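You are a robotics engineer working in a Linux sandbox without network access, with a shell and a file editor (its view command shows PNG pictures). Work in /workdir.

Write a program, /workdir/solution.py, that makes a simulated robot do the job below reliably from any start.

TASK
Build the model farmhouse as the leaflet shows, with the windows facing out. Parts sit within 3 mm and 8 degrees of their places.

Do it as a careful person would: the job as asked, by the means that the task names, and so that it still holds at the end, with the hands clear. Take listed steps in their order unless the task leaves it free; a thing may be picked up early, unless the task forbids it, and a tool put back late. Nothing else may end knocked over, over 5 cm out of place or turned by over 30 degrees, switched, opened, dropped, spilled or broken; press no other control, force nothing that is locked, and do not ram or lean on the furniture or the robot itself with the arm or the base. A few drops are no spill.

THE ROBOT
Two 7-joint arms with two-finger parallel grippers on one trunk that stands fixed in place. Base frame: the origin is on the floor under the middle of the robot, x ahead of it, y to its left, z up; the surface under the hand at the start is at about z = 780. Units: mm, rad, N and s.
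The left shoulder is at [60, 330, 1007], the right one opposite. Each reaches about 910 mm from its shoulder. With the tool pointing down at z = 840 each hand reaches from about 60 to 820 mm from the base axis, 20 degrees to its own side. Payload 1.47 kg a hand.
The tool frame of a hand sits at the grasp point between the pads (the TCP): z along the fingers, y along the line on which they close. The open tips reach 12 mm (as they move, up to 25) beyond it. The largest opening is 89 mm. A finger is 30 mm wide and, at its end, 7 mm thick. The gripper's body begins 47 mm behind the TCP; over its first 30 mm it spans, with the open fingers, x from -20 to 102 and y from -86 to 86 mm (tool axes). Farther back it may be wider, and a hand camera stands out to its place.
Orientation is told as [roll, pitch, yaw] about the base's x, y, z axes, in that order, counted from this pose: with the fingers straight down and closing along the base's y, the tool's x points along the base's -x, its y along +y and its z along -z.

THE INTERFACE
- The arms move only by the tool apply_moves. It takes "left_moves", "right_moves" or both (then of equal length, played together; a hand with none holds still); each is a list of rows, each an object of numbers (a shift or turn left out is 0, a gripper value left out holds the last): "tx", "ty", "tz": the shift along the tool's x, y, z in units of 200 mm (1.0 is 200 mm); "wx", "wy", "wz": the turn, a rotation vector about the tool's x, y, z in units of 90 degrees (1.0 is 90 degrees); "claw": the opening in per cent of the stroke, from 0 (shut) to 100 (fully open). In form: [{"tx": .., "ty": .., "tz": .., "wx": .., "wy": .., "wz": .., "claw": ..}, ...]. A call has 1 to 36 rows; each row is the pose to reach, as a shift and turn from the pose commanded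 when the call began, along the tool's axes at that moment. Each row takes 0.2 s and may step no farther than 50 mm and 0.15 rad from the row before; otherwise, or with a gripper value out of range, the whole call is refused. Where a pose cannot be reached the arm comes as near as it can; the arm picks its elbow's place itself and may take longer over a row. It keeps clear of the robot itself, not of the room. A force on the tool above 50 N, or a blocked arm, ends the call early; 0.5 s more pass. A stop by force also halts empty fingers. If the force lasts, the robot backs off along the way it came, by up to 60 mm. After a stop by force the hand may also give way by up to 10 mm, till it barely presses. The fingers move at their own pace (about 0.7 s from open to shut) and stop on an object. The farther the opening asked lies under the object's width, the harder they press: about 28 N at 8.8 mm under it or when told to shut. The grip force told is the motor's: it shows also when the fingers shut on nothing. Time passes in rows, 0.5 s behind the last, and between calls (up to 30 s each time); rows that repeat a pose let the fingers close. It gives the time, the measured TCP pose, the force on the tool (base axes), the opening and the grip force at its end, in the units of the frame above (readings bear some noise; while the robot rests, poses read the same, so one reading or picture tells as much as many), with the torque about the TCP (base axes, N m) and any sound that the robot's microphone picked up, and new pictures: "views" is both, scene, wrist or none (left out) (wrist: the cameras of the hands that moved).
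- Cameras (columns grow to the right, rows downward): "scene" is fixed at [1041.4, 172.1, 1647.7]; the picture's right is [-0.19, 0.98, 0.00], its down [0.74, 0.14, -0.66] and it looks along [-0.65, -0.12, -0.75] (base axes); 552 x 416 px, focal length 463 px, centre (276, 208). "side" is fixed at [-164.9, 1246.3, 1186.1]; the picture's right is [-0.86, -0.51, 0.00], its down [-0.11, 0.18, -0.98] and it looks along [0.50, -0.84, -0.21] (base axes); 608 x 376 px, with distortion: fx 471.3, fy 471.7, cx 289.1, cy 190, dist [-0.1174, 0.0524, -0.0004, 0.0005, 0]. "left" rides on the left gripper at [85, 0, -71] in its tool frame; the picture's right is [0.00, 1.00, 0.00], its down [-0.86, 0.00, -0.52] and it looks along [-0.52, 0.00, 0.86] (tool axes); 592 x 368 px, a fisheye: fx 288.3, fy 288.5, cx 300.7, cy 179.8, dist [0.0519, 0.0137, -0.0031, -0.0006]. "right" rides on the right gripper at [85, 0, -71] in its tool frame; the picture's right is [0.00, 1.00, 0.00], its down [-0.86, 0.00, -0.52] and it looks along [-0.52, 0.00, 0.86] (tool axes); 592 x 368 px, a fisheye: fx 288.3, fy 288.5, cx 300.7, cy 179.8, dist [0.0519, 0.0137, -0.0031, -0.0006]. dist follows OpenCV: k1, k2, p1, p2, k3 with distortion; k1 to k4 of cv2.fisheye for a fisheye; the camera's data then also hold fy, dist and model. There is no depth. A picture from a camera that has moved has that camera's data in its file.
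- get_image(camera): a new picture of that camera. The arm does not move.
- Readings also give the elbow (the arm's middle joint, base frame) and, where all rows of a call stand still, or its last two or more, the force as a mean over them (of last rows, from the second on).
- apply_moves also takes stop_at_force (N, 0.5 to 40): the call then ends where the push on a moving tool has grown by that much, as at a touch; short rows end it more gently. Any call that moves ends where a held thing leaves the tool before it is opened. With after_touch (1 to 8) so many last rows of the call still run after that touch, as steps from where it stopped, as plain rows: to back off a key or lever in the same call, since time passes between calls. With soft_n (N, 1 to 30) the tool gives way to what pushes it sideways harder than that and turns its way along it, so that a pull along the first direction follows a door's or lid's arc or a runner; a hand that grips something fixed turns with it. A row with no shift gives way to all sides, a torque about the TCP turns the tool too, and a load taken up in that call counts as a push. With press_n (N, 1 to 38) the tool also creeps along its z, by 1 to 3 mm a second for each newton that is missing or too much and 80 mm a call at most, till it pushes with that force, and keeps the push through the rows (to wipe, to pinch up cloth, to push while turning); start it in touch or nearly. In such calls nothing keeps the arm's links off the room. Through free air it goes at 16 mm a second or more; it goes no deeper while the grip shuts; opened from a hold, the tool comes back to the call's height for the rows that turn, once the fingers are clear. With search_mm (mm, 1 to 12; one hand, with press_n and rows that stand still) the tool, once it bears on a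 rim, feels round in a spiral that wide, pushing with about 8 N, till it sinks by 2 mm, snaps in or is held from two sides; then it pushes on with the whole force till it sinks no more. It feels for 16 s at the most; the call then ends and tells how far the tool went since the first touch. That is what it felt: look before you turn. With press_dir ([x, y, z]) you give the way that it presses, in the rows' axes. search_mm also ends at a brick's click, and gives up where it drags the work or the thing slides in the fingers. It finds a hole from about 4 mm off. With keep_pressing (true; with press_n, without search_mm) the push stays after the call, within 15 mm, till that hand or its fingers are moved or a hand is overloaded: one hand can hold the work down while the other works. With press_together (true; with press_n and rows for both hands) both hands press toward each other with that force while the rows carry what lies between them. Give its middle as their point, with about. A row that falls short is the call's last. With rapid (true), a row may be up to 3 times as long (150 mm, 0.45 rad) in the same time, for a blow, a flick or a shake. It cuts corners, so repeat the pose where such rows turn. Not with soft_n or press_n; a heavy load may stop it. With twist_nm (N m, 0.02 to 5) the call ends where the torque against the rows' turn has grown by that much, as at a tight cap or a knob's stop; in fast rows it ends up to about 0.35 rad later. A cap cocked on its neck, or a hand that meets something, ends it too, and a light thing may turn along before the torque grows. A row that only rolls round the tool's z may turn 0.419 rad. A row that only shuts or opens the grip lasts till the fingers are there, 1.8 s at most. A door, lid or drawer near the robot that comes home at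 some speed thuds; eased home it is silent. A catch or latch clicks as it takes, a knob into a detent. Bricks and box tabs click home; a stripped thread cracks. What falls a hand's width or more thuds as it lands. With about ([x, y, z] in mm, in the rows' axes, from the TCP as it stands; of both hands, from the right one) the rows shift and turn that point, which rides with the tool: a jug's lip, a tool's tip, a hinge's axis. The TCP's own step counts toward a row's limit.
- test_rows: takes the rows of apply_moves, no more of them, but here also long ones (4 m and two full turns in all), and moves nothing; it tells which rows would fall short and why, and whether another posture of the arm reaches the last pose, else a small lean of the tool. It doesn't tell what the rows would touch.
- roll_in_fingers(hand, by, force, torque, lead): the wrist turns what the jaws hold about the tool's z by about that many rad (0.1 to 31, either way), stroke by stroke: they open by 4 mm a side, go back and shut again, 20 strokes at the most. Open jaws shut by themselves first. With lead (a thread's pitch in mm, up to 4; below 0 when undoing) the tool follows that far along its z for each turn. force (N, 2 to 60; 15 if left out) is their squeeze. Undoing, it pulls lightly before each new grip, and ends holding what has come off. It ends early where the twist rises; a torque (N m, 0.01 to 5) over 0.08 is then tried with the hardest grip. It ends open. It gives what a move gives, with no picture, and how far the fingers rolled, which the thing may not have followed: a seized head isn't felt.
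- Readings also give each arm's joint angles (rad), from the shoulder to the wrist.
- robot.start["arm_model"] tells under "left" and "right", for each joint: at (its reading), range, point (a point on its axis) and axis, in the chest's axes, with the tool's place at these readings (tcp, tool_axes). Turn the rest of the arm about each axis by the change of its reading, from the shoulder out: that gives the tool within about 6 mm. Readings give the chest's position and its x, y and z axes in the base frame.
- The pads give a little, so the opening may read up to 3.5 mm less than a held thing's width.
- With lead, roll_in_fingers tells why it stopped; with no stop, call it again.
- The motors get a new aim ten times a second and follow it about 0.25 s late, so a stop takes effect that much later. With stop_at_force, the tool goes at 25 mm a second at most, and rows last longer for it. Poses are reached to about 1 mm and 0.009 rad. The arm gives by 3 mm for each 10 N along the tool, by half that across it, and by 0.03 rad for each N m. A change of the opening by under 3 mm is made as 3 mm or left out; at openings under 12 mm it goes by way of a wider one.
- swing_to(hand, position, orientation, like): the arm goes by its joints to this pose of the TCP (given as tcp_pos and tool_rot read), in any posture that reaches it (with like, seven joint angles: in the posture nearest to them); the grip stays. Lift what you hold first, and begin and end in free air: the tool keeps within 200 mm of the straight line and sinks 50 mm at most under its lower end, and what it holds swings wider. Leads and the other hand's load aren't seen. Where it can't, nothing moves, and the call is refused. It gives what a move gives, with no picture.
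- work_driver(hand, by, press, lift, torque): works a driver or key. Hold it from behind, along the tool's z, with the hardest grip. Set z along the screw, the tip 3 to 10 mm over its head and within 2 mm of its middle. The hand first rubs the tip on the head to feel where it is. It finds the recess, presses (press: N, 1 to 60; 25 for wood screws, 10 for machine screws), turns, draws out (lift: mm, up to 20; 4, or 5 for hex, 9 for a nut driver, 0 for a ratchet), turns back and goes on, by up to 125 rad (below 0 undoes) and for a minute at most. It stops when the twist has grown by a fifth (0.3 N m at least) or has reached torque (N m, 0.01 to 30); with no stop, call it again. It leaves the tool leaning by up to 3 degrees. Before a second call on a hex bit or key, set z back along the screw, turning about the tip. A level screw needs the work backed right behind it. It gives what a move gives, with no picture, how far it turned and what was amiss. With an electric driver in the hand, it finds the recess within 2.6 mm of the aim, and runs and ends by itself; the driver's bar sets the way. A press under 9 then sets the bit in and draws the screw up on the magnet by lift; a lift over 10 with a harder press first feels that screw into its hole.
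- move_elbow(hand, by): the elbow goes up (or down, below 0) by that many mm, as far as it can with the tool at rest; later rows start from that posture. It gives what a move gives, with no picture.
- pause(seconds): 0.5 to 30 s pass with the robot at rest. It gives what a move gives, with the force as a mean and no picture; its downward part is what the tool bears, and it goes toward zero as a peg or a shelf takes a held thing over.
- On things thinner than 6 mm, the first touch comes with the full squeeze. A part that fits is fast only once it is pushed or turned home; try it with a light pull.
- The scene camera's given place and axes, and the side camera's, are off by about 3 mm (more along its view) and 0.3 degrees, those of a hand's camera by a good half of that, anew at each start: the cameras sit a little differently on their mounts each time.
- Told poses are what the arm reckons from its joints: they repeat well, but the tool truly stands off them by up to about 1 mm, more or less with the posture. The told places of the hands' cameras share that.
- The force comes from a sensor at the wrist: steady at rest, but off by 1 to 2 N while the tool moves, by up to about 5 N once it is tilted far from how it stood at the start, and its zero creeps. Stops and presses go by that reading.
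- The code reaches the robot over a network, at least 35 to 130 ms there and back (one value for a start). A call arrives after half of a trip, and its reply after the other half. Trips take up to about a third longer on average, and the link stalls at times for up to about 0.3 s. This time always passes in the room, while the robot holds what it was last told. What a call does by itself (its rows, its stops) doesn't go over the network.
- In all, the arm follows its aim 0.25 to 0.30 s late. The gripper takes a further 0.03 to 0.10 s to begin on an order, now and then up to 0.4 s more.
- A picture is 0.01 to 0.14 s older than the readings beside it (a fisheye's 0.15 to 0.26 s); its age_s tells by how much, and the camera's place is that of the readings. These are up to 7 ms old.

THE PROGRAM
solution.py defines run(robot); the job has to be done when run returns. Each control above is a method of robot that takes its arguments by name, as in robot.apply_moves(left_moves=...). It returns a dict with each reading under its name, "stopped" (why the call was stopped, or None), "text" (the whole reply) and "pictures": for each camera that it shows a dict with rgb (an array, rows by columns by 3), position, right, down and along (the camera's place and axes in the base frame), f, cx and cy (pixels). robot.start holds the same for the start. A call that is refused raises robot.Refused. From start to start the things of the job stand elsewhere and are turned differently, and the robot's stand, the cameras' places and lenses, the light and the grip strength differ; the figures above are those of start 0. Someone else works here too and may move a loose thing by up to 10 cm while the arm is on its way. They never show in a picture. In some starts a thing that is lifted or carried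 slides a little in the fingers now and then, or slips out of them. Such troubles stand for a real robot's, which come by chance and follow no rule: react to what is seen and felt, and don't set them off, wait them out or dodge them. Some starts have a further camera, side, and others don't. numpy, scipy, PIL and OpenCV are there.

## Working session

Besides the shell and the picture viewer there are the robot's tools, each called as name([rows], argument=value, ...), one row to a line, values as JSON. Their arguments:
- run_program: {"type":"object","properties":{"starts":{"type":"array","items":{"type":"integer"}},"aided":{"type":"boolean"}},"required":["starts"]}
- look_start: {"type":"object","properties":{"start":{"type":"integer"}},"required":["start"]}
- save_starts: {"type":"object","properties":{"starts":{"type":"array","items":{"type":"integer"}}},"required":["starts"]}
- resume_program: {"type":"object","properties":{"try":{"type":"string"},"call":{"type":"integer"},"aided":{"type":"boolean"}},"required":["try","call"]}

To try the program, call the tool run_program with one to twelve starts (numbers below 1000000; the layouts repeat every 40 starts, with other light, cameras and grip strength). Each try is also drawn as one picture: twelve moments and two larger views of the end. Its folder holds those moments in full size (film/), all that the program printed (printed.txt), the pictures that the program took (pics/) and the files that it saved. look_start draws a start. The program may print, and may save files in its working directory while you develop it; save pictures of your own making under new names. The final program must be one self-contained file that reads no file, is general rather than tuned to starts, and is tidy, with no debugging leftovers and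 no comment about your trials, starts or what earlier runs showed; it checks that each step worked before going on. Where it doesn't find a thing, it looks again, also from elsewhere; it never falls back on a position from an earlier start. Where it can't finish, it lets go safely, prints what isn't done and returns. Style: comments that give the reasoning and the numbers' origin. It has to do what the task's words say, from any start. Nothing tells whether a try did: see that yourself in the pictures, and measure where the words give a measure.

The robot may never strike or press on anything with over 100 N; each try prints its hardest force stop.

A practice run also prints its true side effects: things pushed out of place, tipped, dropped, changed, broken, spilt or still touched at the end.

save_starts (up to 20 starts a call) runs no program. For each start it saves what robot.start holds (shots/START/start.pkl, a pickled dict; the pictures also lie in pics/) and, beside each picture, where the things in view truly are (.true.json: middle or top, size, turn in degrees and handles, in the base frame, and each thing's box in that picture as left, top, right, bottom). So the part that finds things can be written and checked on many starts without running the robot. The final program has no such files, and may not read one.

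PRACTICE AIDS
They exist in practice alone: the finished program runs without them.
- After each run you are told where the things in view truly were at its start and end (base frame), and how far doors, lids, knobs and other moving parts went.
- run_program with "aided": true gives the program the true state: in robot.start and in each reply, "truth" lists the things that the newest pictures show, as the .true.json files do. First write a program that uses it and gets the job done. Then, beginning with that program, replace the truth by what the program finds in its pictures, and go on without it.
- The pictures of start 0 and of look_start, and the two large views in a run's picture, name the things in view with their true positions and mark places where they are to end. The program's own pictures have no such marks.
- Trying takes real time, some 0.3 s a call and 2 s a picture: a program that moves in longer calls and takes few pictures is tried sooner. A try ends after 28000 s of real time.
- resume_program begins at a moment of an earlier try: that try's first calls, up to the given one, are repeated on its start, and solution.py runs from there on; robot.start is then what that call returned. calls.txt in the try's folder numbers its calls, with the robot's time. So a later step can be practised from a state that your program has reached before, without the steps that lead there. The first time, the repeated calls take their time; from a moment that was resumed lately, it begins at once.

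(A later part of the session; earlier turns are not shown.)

```bash
cd /workdir && sed -n 1300,1690p solution.py
```

```text
    return None, np.inf


def plan_carry(scene, arm, part, goals, bound=np.inf, askew=0):
    """The easiest way for the arm to take the part to one of the goals (poses of the part), if there
    is one that costs less than bound. The fingers take it askew by that many degrees, which
    reaches farther; the part comes square in them as it is lifted."""
    tools, widths, depths, flaws = grasps(part.kind)
    lean = shift(z=18) @ turn(X, askew) @ shift(z=-18)
    picks = part.pose @ tools @ lean
    cost = flaws + abs(askew) / 4 + awkwardness(scene, arm, picks, widths) + staleness(scene, picks)
    cost[depths - widths / 2 * abs(np.sin(np.radians(askew))) < LEAST_DEPTH - 0.01] = np.inf
    tools, widths, picks, cost = (values[cost < bound] for values in (tools, widths, picks, cost))
    places = goals[:, None] @ tools
    costs = cost + awkwardness(scene, arm, places, widths) + np.array([part.kind.rest_angle(T) / 15 for T in goals])[:, None]
    goal_index, index = np.nonzero(costs < bound)
    # Less turning of the last joint is quicker and swings the part about less.
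    roll, last_roll = arm.posture(picks[index])[2], arm.posture(places[goal_index, index])[2]
    costs = costs[goal_index, index] + np.abs(last_roll - roll) / 400 + np.abs(roll - arm.roll) / 800
    others, shape, best = scene.obstacles(part), part.kind.shape, None
    at_pick = functools.cache(lambda k: opening(scene, picks[k], widths[k], others, surface(shape, part.pose)))
    for n in np.argsort(costs)[:1500]:
        k, goal = index[n], goals[goal_index[n]]
        if costs[n] >= bound:
            break
        gap, tight = at_pick(k)
        if costs[n] + tight < bound:
            total = costs[n] + tight + opening(scene, goal @ tools[k], widths[k], others, surface(shape, goal))[1]
            if total < bound:
                bound, best = total, Plan(total, arm, part, tools[k], lean, widths[k], gap, goal)
    return best


def pickups(scene, arm, part):
    """Plans that only lift the part, the easiest first, each clearly unlike those before."""
    tools, widths, _, flaws = grasps(part.kind)
    cost = flaws + awkwardness(scene, arm, part.pose @ tools, widths) + staleness(scene, part.pose @ tools)
    others, own, given = scene.obstacles(part), surface(part.kind.shape, part.pose), []
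    for k in np.argsort(cost)[:np.isfinite(cost).sum()]:
        if all(apart(tools[k], T)[0] > 10 or apart(tools[k], T)[1] > 20 for T in given):
            gap, tight = opening(scene, part.pose @ tools[k], widths[k], others, own)
            if gap:
                given.append(tools[k])
                yield Plan(cost[k] + tight, arm, part, tools[k], UPRIGHT, widths[k], gap, None)


@contextlib.contextmanager
def offered(scene, part, tool, grip, gap):
    """The scene as it is while a hand at this tool pose holds the part out for the other."""
    holder, before = Part(hand_as_part(round(gap)), tool), part.pose
    scene.parts.append(holder)
    part.pose = tool @ grip
    try:
        yield
    finally:
        scene.parts.remove(holder)
        part.pose = before


def plan_offer(scene, giver, taker, part, goals, bound):
    """A plan to hold the part out so that the other hand can take it on to one of the goals. Each
    hand leans inward by 45 degrees, which gives the quarter turn that no single grasp can make."""
    best = None
    for plan in itertools.islice(pickups(scene, giver, part), 16):
        for spin in spins(2):
            tool = shift(400, 0, 1000) @ turn(X, -45 * giver.side) @ spin @ DOWN
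            cost = plan.cost + 2.5 * giver.strain(tool)
            if cost < bound and giver.strain(tool) < 1 and scene.room(giver, tool, plan.gap, scene.obstacles(part)) > 25:
                with offered(scene, part, tool, inv(plan.tool), plan.width):
                    onward = plan_carry(scene, taker, part, goals, bound - cost)
                if onward:
                    bound = cost + onward.cost
                    best = plan._replace(cost=bound, goal=tool @ inv(plan.tool))
    return best


def drawn_back(T, back=HOVER):
    """A little above T and back along the fingers, which is the way in under something that overhangs."""
    return raised(T, 8) @ shift(z=-back)


def plan_drag(scene, arms, part):
    """For a part that lies too close to the board's rim or to other things: an arm, a tool pose that has
    the shut fingers on its top, and the shift that draws it into more room. None if no shift does."""
    shape, others = part.kind.shape, scene.obstacles(part)
    own = surface(shape, part.pose)
    centre, under = own.mean(0), own[:, 2].min() + 2
    top = np.array([*centre[:2], own[np.linalg.norm((own - centre)[:, :2], axis=1) < 14, 2].max()])

    def room(way):
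        on_board = apply(inv(scene.board), own + way)
        if on_board[:, 0].min() < BOARD.low[0] - 15 or scene.ground(centre + way) < scene.ground(centre):
            return -np.inf
        return clearances(shape, shift(*way) @ part.pose, others[others[:, 2] > under]).min()

    now = room(np.zeros(3))
    ways = [way for way in 30 * np.array(spins(16))[:, :3, 0] if all(room(share * way) > min(now, 3) - 0.5 for share in (0.2, 0.5))]
    way = max(ways, key=lambda way: room(way) - way[0] / 10, default=None)
    if way is None or room(way) < now + 5:
        return None
    poses = np.array([shift(*top + 12 * np.sin(np.radians(lean)) * Z) @ spin @ turn(Y, lean) @ DOWN @ shift(z=-tip_of(0))
                      for spin in spins(12) for lean in (0, 20, 40)])
    options = [(cost, arm, T) for arm in arms for T, cost in
               zip(poses, sum(awkwardness(scene, arm, at, np.zeros(len(poses))) for at in (poses, shift(*way) @ poses)) + staleness(scene, poses))]
    for cost, arm, T in sorted(options, key=first):
        passed = [*(shift(*share * way) @ T for share in (0, 0.5, 1)), *(drawn_back(T, back) for back in (0, 12, 25))]
        if cost < np.inf and all(scene.room(arm, U, 0, others) > 2 for U in passed) and scene.room(arm, drawn_back(T), 40, others) > 8:
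            return arm, T, way
    return None


def landings(part, T):
    """All poses from which the part, when let go, comes to lie as at T. The hand has room
    to tilt by about 75 degrees in all, so a small part that is to be turned over is set on an edge and tips the rest
    of the way. It leans 11 degrees less, at least, than would make it tip back."""
    kind, leaning = part.kind, [T]
    corners, weight = apply(T, kind.shape.corners), apply(T, kind.shape.face.mean(0))
    foot = corners[corners[:, 2] < corners[:, 2].min() + 0.5]
    if kind not in LOGS and not kind.same_way_up(T, part.pose):
        for way in [s * axis for axis in T[:3, :3].T if abs(axis[2]) < 0.1 for s in BOTH]:
            edge = foot[(foot @ way).argmax()]
            tipping = np.degrees(np.arctan2((edge - weight) @ way, (weight - edge)[2]))
            leaning += [about(edge, turn(np.cross(Z, way), angle)) @ T for angle in (17, 26, 34, 42) if angle < tipping - 11]
    return np.concatenate([U @ kind.twins for U in leaning])


def free_spots(scene, part, rest, near_to):
    """Places on the mat with room for the part and the fingers, the nearest first. Each is
    a pose and, if that is different, the same turned end for end."""
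    cell, size = 3, MAT.high[:2] + 12
    taken = np.ones((2 * size // cell).astype(int) + 1, np.uint8)
    points = apply(inv(scene.board), scene.obstacles(part))
    taken[tuple(((points[(np.abs(points[:, :2]) < size).all(1) & (points[:, 2] > 1), :2] + size) // cell).astype(int).T)] = 0
    room = cell * cv2.distanceTransform(cv2.erode(taken, np.ones((3, 3))), cv2.DIST_L2, 3)
    spots = []
    for yaw in range(0, 180, 30):
        T = turn(Z, yaw) @ lying(part.kind.shape, rest)
        centres = grid(np.arange(-120, 121, 15), np.arange(-435, 436, 15)).reshape(-1, 1, 2)
        covered = centres + apply(T, part.kind.shape.edge[::9])[:, :2]
        inside = (np.abs(covered) < MAT.high[:2] - 6).all((1, 2))
        least = room[tuple(((covered[inside] + size) // cell).astype(int).T)].min(0)
        spots += [(clearance, scene.board @ shift(*centre[0], 0.4) @ T) for centre, clearance in zip(centres[inside], least) if clearance > 10]
    spots.sort(key=lambda spot: np.linalg.norm(spot[1][:2, 3] - near_to[:2]) - 8 * min(spot[0], 28))
    kept = []
    for _, T in spots:
        if all(apart(T, U)[0] > 70 or apart(T, U)[1] > 45 for U in kept):
            kept.append(T)
            turned = about(apply(T, part.kind.shape.middle), turn(Z, 180)) @ T
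            yield [T, turned] if part.kind.misfit(turned, T)[1] > 45 else [T]


# ----------------------------------------------------------------------------------------------
# Taking a part and setting it down.
# ----------------------------------------------------------------------------------------------
# Shutting 6 mm under a part's width grips with about 20 N, some thirty times the roof's weight.
SQUEEZE = 6
# The longest pins and notches engage over 10 mm.
ENTRY = 12
# How far a part on the ground, one in a hand, and the house may be from where they are thought to be (see fit).
ON_GROUND, IN_AIR, STANDING = (3, 3, 1, 1, 1, 3), (2, 2, 2, 1.5, 1.5, 1.5), (2, 2, 1.5, 0.3, 0.3, 1)


def go(scene, arm, goal, gap=None):
    """Takes the hand to the goal, and gives the picture from there."""
    arrived = scene.travel(arm, goal, gap, look=True)
    if not arrived and not arm.load:
        scene.park(arm)
        arrived = scene.travel(arm, goal, gap, look=True)
    if not arrived:
        arm.refused.append(goal)
        raise Trouble(f'the {arm.name} arm has no way to where it is needed')
    return arm.view


def move(arm, goal, step=15, look=False):
    """A short straight move that ought to be free. Going down, it is still ready to stop at a touch."""
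    options = {'stop_at_force': TOUCH} if goal[2, 3] < arm.pose[2, 3] - 10 else {}
    stopped = arm.follow(line(arm.pose, goal, step), look=look, **options)
    if stopped:
        raise Trouble(f'the {arm.name} arm was stopped ({stopped})')
    return arm.view


def lower(arm, T, start, step, beyond=0):
    """From start mm above T, goes down to T and a little beyond, till it feels a touch; gives how far
    above T it ended. A stop takes 0.25 s, in which rows of 1 mm add 4 N and rows of 2.5 mm add 10 N.
    The joints stick by up to 0.5 mm; that drops out if the move before this one went down too."""
    top = raised(T, start)
    arm.follow([*line(arm.pose, top, 5), top, *line(top, raised(T, -beyond), step)], stop_at_force=2)
    return (arm.pose[:3, 3] - T[:3, 3]) @ (raised(T, 1) - T)[:3, 3]


def confirm(scene, part, view, spread=ON_GROUND):
    """Brings the part's pose up to date with a new picture. If it is not there, it counts as lost."""
    score, T = refine(part.kind, part.pose, [view], scene.solids(part), spread)
    if score > SEEN:
        part.pose = T
    elif not part.trusted:
        scene.lose(part)
        raise Trouble(f'the {part.kind.name} is no longer where it was')
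    part.trusted = False


def grasp(scene, plan, spread=ON_GROUND):
    """Shuts the fingers on the part where it is."""
    arm, part, expected = plan.arm, plan.part, plan.part.pose
    confirm(scene, part, go(scene, arm, stand_off(arm, part.pose @ plan.tool @ plan.lean), plan.gap), spread)
    part.pose = part.kind.settled(part.pose)
    distance, angle = part.kind.misfit(part.pose, expected)
    if distance > 4 or angle > 6:
        raise Trouble(f'the {part.kind.name} lies {distance:.0f} mm and {angle:.0f} degrees from where it was')
    T = part.pose @ plan.tool @ plan.lean
    scene.tried.append(T)
    move(arm, raised(T, 30), 8)
    short = lower(arm, T, 25, 2.5)
    # An early touch, as on a pad of paper beside the part, does no harm if the pads still reach over it.
    tip = apply(arm.pose, [0, 0, tip_of(plan.width)])
    if short > 1.5 and not (short < 9 and apply(part.pose, part.kind.shape.corners)[:, 2].max() > tip[2] + 3.5):
        scene.lose(part)
        raise Trouble(f'the fingers met something {short:.0f} mm above their grip on the {part.kind.name}')
    # The fingers centre the part between them; in their plane it stays where it lay.
    x, _, z = (inv(T) @ arm.pose)[:3, 3]
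    arm.set_gap(plan.width - SQUEEZE)
    arm.load, arm.grip, arm.width = part, inv(T @ shift(x, 0, z) @ inv(plan.lean)) @ part.pose, plan.width
    if abs(arm.gap - plan.width) > 3:
        arm.load = None
        arm.set_gap(plan.gap)
        scene.lose(part)
        raise Trouble(f'the fingers missed the {part.kind.name}')


def see_load(arm):
    """Measures how the load sits in the fingers; False if the picture does not tell. It can only slide and
    turn in the plane of the pads, and now and then it does, so the fit is also begun from several such slides."""
    shape, pads = arm.load.kind.shape, shift(z=tip_of(arm.width) - 7)

    def fitted(slide, spread, reaches):
        start = arm.pose @ pads @ slide @ inv(pads) @ arm.grip
        T = fit([(shape, UPRIGHT)], start, [arm.view], [], np.array(spread), reaches, arm.pose @ pads)
        return agreement(shape, T, [arm.view], []), T

    def worth(item):
        # A fit that lies farther from what was known has to score better, by up to 60 per cent.
        distance, angle = apart(item[1] @ inv(arm.grip) @ pads, arm.pose @ pads)
        return item[0] / min(1 + distance / 50 + angle / 20, 1.6)

    if not arm.holds():
        raise Trouble(f'the {arm.load.kind.name} has left the fingers')
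    # It slides mostly downward, by as much as the pads reach over it.
    x, _, z = apply(arm.grip, shape.face).T
    depth, down = tip_of(arm.width) - z[np.abs(x) < 15].min(initial=tip_of(arm.width) - 8), -unit(arm.pose[2, :3] * [1, 0, 1])
    fits = [fitted(shift(*aside * X + drop * down) @ turn(Y, angle), (3, 0.4, 3, 0.3, 6, 0.3), (7, 5, 3, 2, 2))
            for aside, drop, angle in itertools.product((0, -6, 6), np.arange(0, (depth - 2) / max(down[2], 0.5), 5), (0, -12, 12))]
    score, T = max(*fits, *(fitted(shift(z=z), (1, 0.4, 1, 0.3, 1.5, 0.3), (4, 3, 2, 2)) for z in (0, 2.5)), key=worth)
    if score > SEEN / 2:
        arm.load.pose, arm.grip = T, inv(arm.pose) @ T
    return score > SEEN / 2


def release_gap(scene, arm, goal):
    """The opening for letting go of the load at the goal; None if the hand has no room there."""
    return opening(scene, goal @ inv(arm.grip), arm.width, scene.obstacles(arm.load), surface(arm.load.kind.shape, goal), 1)[0]


def release(arm, gap):
    """Lets go and backs off."""
    arm.load = None
    arm.set_gap(gap)
    move(arm, raised(arm.pose, HOVER / 2), 8)
    move(arm, stand_off(arm, raised(arm.pose, -HOVER / 2)))


def set_down(scene, arm, goal):
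    """Lays the load on the mat. If it is not clear how it hangs, that is done by feel from higher up."""
    part = arm.load
    go(scene, arm, stand_off(arm, goal @ inv(arm.grip)))
    known = see_load(arm)
    gap = release_gap(scene, arm, goal) or arm.width + 8
    if known:
        move(arm, raised(goal @ inv(arm.grip), 25), 8)
    short = lower(arm, goal @ inv(arm.grip), 6 if known else HOVER, 1.2, 4)
    if known and short > 4:
        raise Trouble(f'something lies where the {part.kind.name} was to be set down')
    corners = apply(part.pose, part.kind.shape.corners)
    part.pose = part.kind.levelled(part.pose, corners[corners[:, 2].argmin()])
    release(arm, gap)
    confirm(scene, part, arm.look())
    part.pose = part.kind.settled(part.pose)


def drag(scene, part, arm, T, way):
    """Draws the part along the ground by the friction of the shut fingers."""
    confirm(scene, part, go(scene, arm, drawn_back(T), 40))
    scene.tried.append(T)
    arm.set_gap(0)
    move(arm, drawn_back(T, 0), 8)
    if lower(arm, T, 8, 1, 6) > -5:
        arm.follow(line(arm.pose, shift(*way) @ arm.pose, 4), press_n=5, press_dir=(-arm.pose[2, :3]).tolist())
    move(arm, drawn_back(arm.pose, 0))
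    move(arm, arm.pose @ shift(z=-HOVER))
    arm.set_gap(40)
    scene.lose(part)


def catch_height(kind):
    """How much too high a part stands that has caught: by a notch or the trough's pit, else by a pin."""
    return COURSE / 2 if kind in (*LOGS, TROUGH) else 8


def feel_rim(arm, T, house):
    """T, corrected in height by a touch: off its place both ways, a log lies on top of the two below.
    It goes 5 mm inward, where a push cannot lever them up, and 9 mm along, away from the balcony."""
    inward = -np.round(unit(apply(inv(house) @ T @ arm.grip, np.zeros(3))[:2]))
    beside = shift(*house[:3, :2] @ (5 * inward + 9 * np.abs(inward[::-1]))) @ T
    move(arm, raised(beside, ENTRY + 5), 5)
    error = lower(arm, beside, ENTRY + 5, 1, -4) - COURSE
    # A slide in the fingers can make the touch some mm early. One that is half a course late has missed the rim.
    T = raised(T, error if -4 < error < 7 else 0)
    move(arm, raised(T, ENTRY + 4), 5)
    return T


def straighten(arm, T):
    """Draws the seated load along within its play. The joints stick, so that may take several moves."""
    for _ in range(6):
        step = difference(T, arm.pose)
        if np.abs(step[:2]).max() > 0.45 or abs(step[5]) > 0.007:
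            move(arm, T)


def insert(scene, arm, house, locate):
    """Sets the load into the house. From a picture, locate gives the goal at which it goes in and the home to
    which it is then drawn. The load is measured in the same picture, so that the errors of arm and camera drop out."""
    def aim():
        if not see_load(arm):
            raise Trouble(f'it is not clear how the {kind.name} sits in the fingers')
        goal, home = locate(arm.view)
        gap = release_gap(scene, arm, goal)
        if gap is None:
            raise Trouble(f'the fingers have no room to set the {kind.name} in as they hold it')
        return goal, home, gap

    kind = arm.load.kind
    # The play is 1 mm each way and nothing is chamfered. After a catch, feel round in steps of a little less.
    offsets = sorted(0.85 * grid(range(-2, 3), range(-2, 3), 0).reshape(-1, 3), key=np.linalg.norm)
    goal, _, _ = aim()
    # With the short lift a log stays in the notch that it has found and draws it along till the other fits too.
    for count, lift in ((9, ENTRY), (9, 2.5), (21, ENTRY)):
        move(arm, raised(goal @ inv(arm.grip), ENTRY + 10), 8, look=True)
        goal, home, gap = aim()
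        T = goal @ inv(arm.grip)
        if kind in LOGS:
            T = feel_rim(arm, T, house.pose)
        move(arm, raised(T, ENTRY), 5)
        height = ENTRY
        for offset in offsets[:count]:
            height = lower(arm, shift(*goal[:3, :3] @ offset) @ T, min(height + lift, ENTRY), 1, 4)
            if not arm.holds():
                raise Trouble(f'the {kind.name} has left the fingers')
            if height < catch_height(kind) / 2:
                straighten(arm, home @ inv(goal) @ raised(T, height + 0.5))
                return release(arm, gap)
    raise Trouble(f'the {kind.name} catches on the way into its place')


def is_seated(scene, part, goal, view):
    """Whether the picture shows every corner of the part much nearer its place than a catch would leave it.
    The play allows it 1 mm sideways, so the fit is told that anything more is rather a matter of height."""
    shape = part.kind.shape
    angle = np.degrees(0.7 / shape.radius)
    fits = [refine(part.kind, T, [view], scene.solids(part), (0.7, 0.7, 2, 3 * angle, 3 * angle, angle))
            for T in (goal, part.pose, shift(z=catch_height(part.kind)) @ goal)]
    score, T = max(fits, key=first)
    if score > SEEN:
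        part.pose = T
    errors = apply(T, shape.corners) - apply(goal, shape.corners)
    # Nothing can sink into the house, so a corner that looks too low is half the picture's error.
    errors[errors[:, 2] < 0, 2] /= 2
    return score > SEEN and np.linalg.norm(errors, axis=1).max() < min(0.67 * catch_height(part.kind), 4)


# ----------------------------------------------------------------------------------------------
# The job.
# ----------------------------------------------------------------------------------------------
class Builder:
    def __init__(self, robot):
        self.arms = [Arm(robot, name) for name in ('left', 'right')]
        self.arms[0].other, self.arms[1].other = self.arms[::-1]
        self.scene = None
        # What is built so far counts as one part with the base.
        self.house = Part(BASE, None)
```

```bash
cd /workdir && sed -n 1690,2090p solution.py
```

```text
        self.house = Part(BASE, None)
        self.wanted = [kind for kind, _ in STEPS]

    # Looking ------------------------------------------------------------------------------------
    def begin(self):
        """Finds the board, from the start poses or else from others as high up, and then the parts."""
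        for x, yaw in ((None, 0), (350, 90), (450, 180)):
            for arm in self.arms if x else ():
                arm.follow(line(arm.pose, shift(x, 300 * arm.side, 1150) @ turn(Z, yaw * arm.side) @ DOWN), look=True)
            board = find_board([arm.view for arm in self.arms])
            if board is not None:
                self.scene = Scene(board)
                for arm in self.arms:
                    arm.cast = mat_tone(arm.view, board)
                return
        raise Failure('the board with the kit is not to be seen')

    def view_from(self, eye, targets):
        """A picture by the nearer hand if it can, higher up if something is in the way; as a list of one or none."""
        for arm in sorted(self.arms, key=lambda arm: -arm.side * eye[1]):
            self.scene.make_ready(arm)
            for higher in (0, 60, 120):
                view = self.scene.look(arm, eye + higher * Z, targets)
                if view:
                    return [view]
        return []

    def missing(self):
        """The kinds that are still needed and not in the scene, largest first. Windows are told apart later."""
        lacking = (collections.Counter(map(plain, [self.house.kind, *self.wanted]))
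                   - collections.Counter(plain(part.kind) for part in self.scene.parts))
        return sorted(lacking.elements(), key=lambda kind: -kind.shape.radius)

    def find(self, views, low, high, fallen=False):
        """Looks in the pictures for all that is missing between two corners."""
        scene = self.scene
        layers = Layers(views, low, high, [(part.kind.shape, part.pose) for part in scene.parts if part is self.house])
        for on_rim, kind in itertools.product((False, True), dict.fromkeys(self.missing())):
            lost, count = [part for part in scene.lost if plain(part.kind) is kind], self.missing().count(kind)
            for T in detect(scene, layers, kind, count, [part.pose for part in lost], fallen and bool(lost), on_rim) if count else ():
                part = next((part for part in lost if max(kind.misfit(T, part.pose)) < 4), None)
                if part:
                    part.pose, part.trusted = kind.twin_near(T, part.pose), True
                    scene.regain(part)
                else:
                    scene.parts.append(Part(kind, T))
        self.house = next((part for part in scene.parts if part.kind is self.house.kind), self.house)
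        scene.lost = [part for part in scene.lost if plain(part.kind) in self.missing()]
        for part in scene.parts:
            self.read_sides(part, views)

    def review(self, parts, views):
        """Whatever the pictures no longer show in its place has been moved, as by a part that fell on it."""
        for part in parts:
            score, T = refine(part.kind, part.pose, views, self.scene.solids(part))
            if score < SEEN:
                self.scene.lose(part)
            elif score > SURE and part is not self.house:
                part.pose = part.kind.settled(T)

    def survey(self, zigzag):
        """Looks over the whole board and the table round it, in a zigzag 235 mm up."""
        scene, board = self.scene, self.scene.board
        field = apply(board, grid(np.linspace(-140, 190, 8), np.linspace(-540, 540, 25), 0).reshape(-1, 3))
        eyes = [apply(board, [(-80, 90)[(k + zigzag) % 2], y, 235]) for k, y in enumerate(np.linspace(-490, 490, 12))]
        views = [view for eye in sorted(eyes, key=lambda eye: (eye[1] > 0, abs(eye[1])))
                 for view in self.view_from(eye, field[np.linalg.norm(field - eye, axis=1) < 340])]
        scene.board = fit_board(board, views, scene.solids())
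        self.review(list(scene.parts), views)
        self.find(views, board[:3, 3] - [170, 580, 0], board[:3, 3] + [250, 580, 0])

    def search(self):
        """Looks for what is missing: first round where things were lost, then everywhere."""
        for part in list(self.scene.lost):
            if part in self.scene.lost:
                centre = np.array([*part.middle[:2], MAT_Z])
                targets = centre + grid(*[np.linspace(-110, 110, 7)] * 2, 0).reshape(-1, 3)
                ways = sorted(([-95, 0, 215], [-30, 95, 215], [-30, -95, 215], [75, 60, 215], [75, -60, 215]), key=lambda way: way[1])
                # Over the house the camera has to stand higher, to see what may lie on it.
                beside_house = np.linalg.norm((self.house.middle - centre)[:2]) < 200 and part is not self.house
                eye = centre + beside_house * max(self.house.kind.shape.high[2] - 70, 0) * Z
                views = [view for way in ways for view in self.view_from(eye + way, targets)]
                # A fallen roof can hide most of the house, so that is not reviewed.
                self.review([other for other in self.scene.parts
                             if other is not self.house and np.linalg.norm((other.middle - centre)[:2]) < 110], views)
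                self.find(views, centre - 150, centre + 150, fallen=part is not self.house)
        for zigzag in (0, 1):
            if self.missing():
                self.survey(zigzag)
        # The others are low, or these pictures would have shown them.
        self.scene.lost = [part for part in self.scene.lost if part is self.house]

    def locate(self, kind):
        """Searches till the house and a part of this kind are known, and looks for whatever is lost."""
        def unknown():
            known = [plain(part.kind) for part in self.scene.parts]
            return [needed.name for needed in (self.house.kind, kind) if plain(needed) not in known]

        for _ in range(3):
            if self.scene.lost or unknown():
                self.search()
        if unknown():
            raise Failure(f'no {unknown()[0]} is to be seen')

    def read_sides(self, part, views):
        """Notes which sides of a long beam the pictures show plain, or that it is a window beam."""
        found = [has_windows(part.pose @ side, views, near(part.middle, self.scene.solids(part))) for side in part.unseen]
        if any(found):
            part.kind, part.pose, part.unseen = WINDOW, part.pose @ part.unseen[found.index(True)], []
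        else:
            part.unseen = [side for side, windows in zip(part.unseen, found) if windows is None]

    def candidates(self, kind):
        """The loose parts that are surely of this kind; if need be, after a look at more sides of the long beams."""
        def sure():
            windows_known = sum(part.kind is WINDOW for part in self.scene.parts) >= self.wanted.count(WINDOW)
            return [part for part in self.scene.parts if part.kind is kind and (windows_known or not part.unseen)]

        for part in [part for part in self.scene.parts if part.unseen and plain(kind) is LONG]:
            for side, (out, up) in itertools.product(part.unseen, ((110, 170), (75, 150))):
                normal = -(part.pose @ side)[:3, 1]
                if not sure() and any(side is other for other in part.unseen) and normal[2] > -0.3:
                    self.read_sides(part, self.view_from(part.middle + out * normal * [1, 1, 0] + up * Z, part.middle[None]))
        return sure()

    def track(self, kind, view):
        """Brings the house up to date with a picture, and gives its pose going by what this kind of part is set on."""
        loose = self.scene.solids(self.house)
        score, T = refine(self.house.kind, self.house.pose, [view], loose, STANDING)
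        if score > SEEN / 2:
            self.house.pose = T
        if kind not in BEARERS:
            return self.house.pose
        # The part with the pin has 1 mm of play itself, and may have been nudged.
        shape, place = BEARERS[kind].shape, dict(STEPS)[BEARERS[kind]]
        T = self.house.pose @ place
        return fit([(shape, UPRIGHT)], T, [view], near(T[:3, 3], loose), np.array([1, 1, 0.2, 0.3, 0.3, 0.6]), (3, 2, 2)) @ inv(place)

    def footing(self, view):
        """The house's pose going by the base alone; None if less than 240 mm of its edges (80 samples) show."""
        level = BASE.levelled(self.house.pose, self.house.pose[:3, 3])
        others = [*self.scene.solids(self.house), (self.house.kind.shape, level)]
        if len(visible_edges(BASE.shape, level, view, others)[0]) < 80:
            return None
        return fit([(BASE.shape, UPRIGHT)], level, [view], others, np.array([2, 2, 1.5, 0.03, 0.03, 1]), (3, 2, 2))

    def offset_of(self, kind):
        """How the roof or turret stands off its place, in the base's axes. So high above the base, one picture errs
        by over 1 mm along its view. Four are taken all round, and each is put right by where it shows the base."""
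        house, place, views = self.house.pose, dict(STEPS)[kind], []
        for spin in spins(4):
            for view in self.view_from(apply(house @ spin, [190, 0, 330]), apply(house, self.house.kind.shape.edge[::40])):
                confirm(self.scene, self.house, view, STANDING)
                base = self.footing(view)
                if base is not None:
                    view.pose = house @ inv(base) @ view.pose
                    views.append(view)
        if len(views) < 3:
            return UPRIGHT
        T = fit([(kind.shape, UPRIGHT)], house @ place, views, [], np.array([2, 2, 1, 0.5, 0.5, 1]), (5, 4, 3, 2, 2))
        return inv(house) @ T @ inv(place)

    def aims(self, kind, place, offset, view):
        """Where a part goes into those below it, and where it is to end. Over ten joints the play of 1 mm could add
        up to more than the 3 mm allowed, so a part uses its own play to get back over its place on the base. For the
        walls that place is in the same picture; for a part on a pin it is known from the offset of the part below."""
        located = self.track(kind, view)
        base = self.footing(view) if kind in LOGS else None
        goal, home = located @ place, (located @ inv(offset) if base is None else base) @ place
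        play = np.array([1, 1, 0, 0, 0, 1 / kind.shape.radius])
        return goal, nudge(goal, np.clip(difference(home, goal), -play, play))

    # Planning -----------------------------------------------------------------------------------
    def goals(self, kind, place):
        return self.house.pose @ place @ kind.twins

    def best_plan(self, parts, goals, bound=np.inf, askew=(0,)):
        best = None
        for part, arm, angle in itertools.product(parts, self.arms, askew):
            # Changing hands takes a few seconds.
            change = 0.5 * (arm.pose[2, 3] > arm.other.pose[2, 3])
            plan = plan_carry(self.scene, arm, part, goals, bound - change, angle)
            if plan:
                best, bound = plan._replace(cost=plan.cost + change), plan.cost + change
        return best

    def spots(self, part, rest, count):
        """Free places on the mat, between the house and where both arms reach well."""
        places = free_spots(self.scene, part, rest, (self.house.middle + [400, 0, 0]) / 2)
        return [T for poses in itertools.islice(places, count) for T in poses]

    def spot_poses(self, part, rest, count):
        return np.reshape([T for spot in self.spots(part, rest, count) for T in landings(part, spot)], (-1, 4, 4))

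    def plan_stage(self, part, goals, bound, askew=(0,), rest=UPRIGHT):
        """A plan that lays the part on the mat, from where it goes to the goals for less than bound."""
        best, start = None, part.pose
        for spot in self.spots(part, rest, 12):
            part.pose = spot
            onward = self.best_plan([part], goals, bound)
            part.pose = start
            plan = onward and self.best_plan([part], landings(part, spot), 3 * (bound - onward.cost), askew)
            if plan:
                best, bound = plan, onward.cost + plan.cost / 3
                if bound < 2:
                    break
        return best

    # Carrying -----------------------------------------------------------------------------------
    def take(self, plan):
        self.scene.make_ready(plan.arm)
        grasp(self.scene, plan)
        move(plan.arm, stand_off(plan.arm, plan.arm.pose))

    def shift_part(self, plan):
        """Carries out a plan that ends on the mat, if there is one."""
        if plan:
            self.take(plan)
            set_down(self.scene, plan.arm, plan.goal)
        return bool(plan)

    def lay_aside(self, part):
        """Carries the part to a free place, upright if it can. False if that cannot be done."""
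        return any(self.shift_part(self.best_plan([part], self.spot_poses(part, rest, 4), askew=ASKEW)) for rest in part.kind.rests)

    def hand_over(self, part):
        """Stands the part upright on the mat by passing it from hand to hand. False if that cannot be done."""
        scene, goals, plan = self.scene, self.spot_poses(part, UPRIGHT, 4), None
        for arm in self.arms:
            plan = plan_offer(scene, arm, arm.other, part, goals, plan.cost if plan else 40) or plan
        if not plan:
            return False
        giver, taker = plan.arm, plan.arm.other
        self.take(plan)
        go(scene, giver, plan.goal @ plan.tool)
        see_load(giver)
        with offered(scene, part, giver.pose, giver.grip, giver.gap):
            onward = plan_carry(scene, taker, part, goals)
            if not onward:
                raise Trouble(f'the {taker.name} hand cannot take the {part.kind.name} as it is held out')
            grasp(scene, onward, IN_AIR)
        release(giver, giver.width + 8)
        scene.park(giver)
        set_down(scene, taker, onward.goal)
        return True

    def put_down(self, arm):
        """Lays the load on the mat any way that its grip allows, upright if it can, and gives the part."""
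        part = arm.load
        self.scene.make_ready(arm)
        for rest in (*part.kind.rests, DOWN @ arm.grip):
            goals = self.spot_poses(part, rest, 12)
            costs = awkwardness(self.scene, arm, goals @ inv(arm.grip), np.full(len(goals), arm.width)) + np.linspace(0, 2, len(goals))
            # If it has just failed to go down where it is, something may lie there.
            costs += 5 * (np.linalg.norm((goals[:, :3, 3] - part.middle)[:, :2], axis=1) < 60)
            for goal in goals[np.argsort(costs)[:np.isfinite(costs).sum()]]:
                if release_gap(self.scene, arm, goal):
                    set_down(self.scene, arm, goal)
                    return part
        raise Trouble(f'there is no place to lay the {part.kind.name} down')

    def ease(self, part, goals):
        """Does one thing that helps with a part that cannot be carried to the goals as it lies. False if nothing does."""
        upright = part.kind.is_upright(part.pose)
        if self.shift_part(self.plan_stage(part, goals, 30)) or not upright and self.hand_over(part):
            return True
        if self.shift_part(self.plan_stage(part, goals, 30, ASKEW[1:])):
            return True
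        # A part that lies on its head, points the wrong way or is hard to reach is first laid on its side:
        # so that one hand can stand it up from there or, failing that, just nearer.
        sides = [rest for rest in part.kind.rests[1:] if rest[2, 2] > -0.5 and not upright]
        if any(self.shift_part(self.plan_stage(part, self.spot_poses(part, UPRIGHT, 6), 30, ASKEW, rest)) for rest in sides):
            return True
        for poses in (self.spot_poses(part, rest, 4) for rest in sides):
            changed = [apart(T, part.pose)[0] > 120 or not part.kind.same_way_up(T, part.pose) for T in poses]
            if self.shift_part(self.best_plan([part], poses[changed], askew=ASKEW)):
                return True
        plan = plan_drag(self.scene, self.arms, part)
        if plan:
            self.scene.make_ready(plan[0])
            drag(self.scene, part, *plan)
            return True
        own = surface(part.kind.shape, part.pose)
        gaps = {other: clearances(other.kind.shape, other.pose, own, 45).min() for other in self.scene.parts
                if other not in (part, self.house)}
        return any(self.lay_aside(other) for other in sorted(gaps, key=gaps.get) if gaps[other] < 45)

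    def clear_house(self):
        """Takes away a part that has fallen on or against the house. False if there is none that can be taken."""
        house = self.house
        return any(self.lay_aside(part) or self.hand_over(part) for part in list(self.scene.parts) if part is not house
                   and clearances(house.kind.shape, house.pose, surface(part.kind.shape, part.pose)).min() < 2)

    def side_views(self, arm, part):
        """Pictures across the part's length and from about 45 degrees, where an end that stands too high shows."""
        size = part.kind.shape.high - part.kind.shape.low
        across = part.pose[:3, np.argmin(size[:2])] if size[:2].max() > 40 else unit(arm.pose[:3, 0] * [1, 1, 0])
        ways = sorted((across, -across), key=lambda way: way @ (self.house.middle - part.middle + 150 * X))
        for (out, up), way in itertools.product(((125, 125), (95, 150), (60, 190)), ways):
            view = self.scene.look(arm, part.middle + out * way + up * Z, surface(part.kind.shape, part.pose)[::20])
            if view:
                yield view

    def fit_in(self, plan, place):
        """Carries the part to the house, sets it in, and checks that it sits there."""
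        arm, part = plan.arm, plan.part
        offset = self.offset_of(BEARERS[part.kind]) if part.kind in BEARERS else UPRIGHT
        self.take(plan)
        as_held = place @ part.kind.twins[np.argmin([apart(plan.goal, T)[1] for T in self.goals(part.kind, place)])]
        confirm(self.scene, self.house, go(self.scene, arm, stand_off(arm, plan.goal @ inv(arm.grip))), STANDING)
        insert(self.scene, arm, self.house, functools.partial(self.aims, part.kind, as_held, offset))
        # The touch has told that it is seated, so one poor picture does not count against it.
        views = itertools.islice(self.side_views(arm, part), 3)
        if not any(is_seated(self.scene, part, self.track(part.kind, view) @ as_held, view) for view in views):
            self.scene.lose(part)
            raise Trouble(f'the {part.kind.name} does not sit in its place')
        pieces = self.house.kind.shape.pieces + posed(place, part.kind.shape.pieces)
        self.house.kind = Kind('house', pieces, spins(1), spacing=3.0, sought=BASE.shape)
        self.scene.parts.remove(part)
        self.wanted.remove(part.kind)
        self.scene.tried.clear()

    def advance(self, kind, place):
        """One move toward having a part of this kind in this place. True when it is there."""
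        for arm in self.arms:
            if arm.load:
                # It has given trouble, perhaps because it is not the way up that it was thought to be.
                self.scene.lose(self.put_down(arm))
        self.locate(kind)
        if self.clear_house():
            return False
        parts, goals = self.candidates(kind), self.goals(kind, place)
        direct = self.best_plan(parts, goals)
        # A grasp that costs over 4 is a poor one to fit a part with, so rather take it anew from a better place.
        if direct and (direct.cost < 4 or not any(self.shift_part(self.plan_stage(part, goals, direct.cost - 1)) for part in parts)):
            self.fit_in(direct, place)
            return True
        # A long beam that lies on its side may be lying on windows.
        doubtful = [part for part in self.scene.parts if part.unseen and plain(kind) is LONG and part not in parts]
        if not direct and not any(self.ease(part, goals) for part in parts + doubtful):
            # What was taken for the part may be something else, so look again.
            for part in parts + doubtful or [part for part in self.scene.parts if plain(part.kind) is plain(kind)]:
                self.scene.lose(part)
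            raise Trouble(f'no way was found to bring a {kind.name} to its place')
        return False

    def back_off(self):
        """After trouble: notes what has left the fingers, and lifts the hands clear."""
        for arm in self.arms:
            if arm.load and arm.holds():
                self.scene.regain(arm.load)
            elif arm.load:
                self.scene.lose(arm.load)
                arm.load = None
                arm.set_gap(arm.width + 8)
        for arm, _ in itertools.product(self.arms, range(4)):
            if self.scene.room(arm, arm.pose, arm.gap, self.scene.obstacles(arm.load)) < 20:
                arm.follow(line(arm.pose, stand_off(arm, arm.pose), 8))

    def build(self):
        self.begin()
        for kind, place in STEPS:
            for _ in range(20):
                try:
                    if self.advance(kind, place):
                        break
                except Trouble as trouble:
                    print(trouble)
                    self.back_off()
            else:
                raise Failure(f'the {kind.name} could not be set in')

    def finish(self):
        """Leaves both hands empty and clear of everything."""
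        for arm in self.arms if self.scene else ():
            try:
                if arm.load:
                    self.put_down(arm)
                self.scene.park(arm)
            except Trouble as trouble:
                print(trouble)
                self.back_off()


def plain(kind):
    return LONG if kind is WINDOW else kind


def run(robot):
    cv2.setNumThreads(1)
    builder = Builder(robot)
    try:
        builder.build()
    except Failure as failure:
        print(f'Not done: {failure}. Still to be set in: {", ".join(kind.name for kind in builder.wanted)}.')
    finally:
        builder.finish()
```

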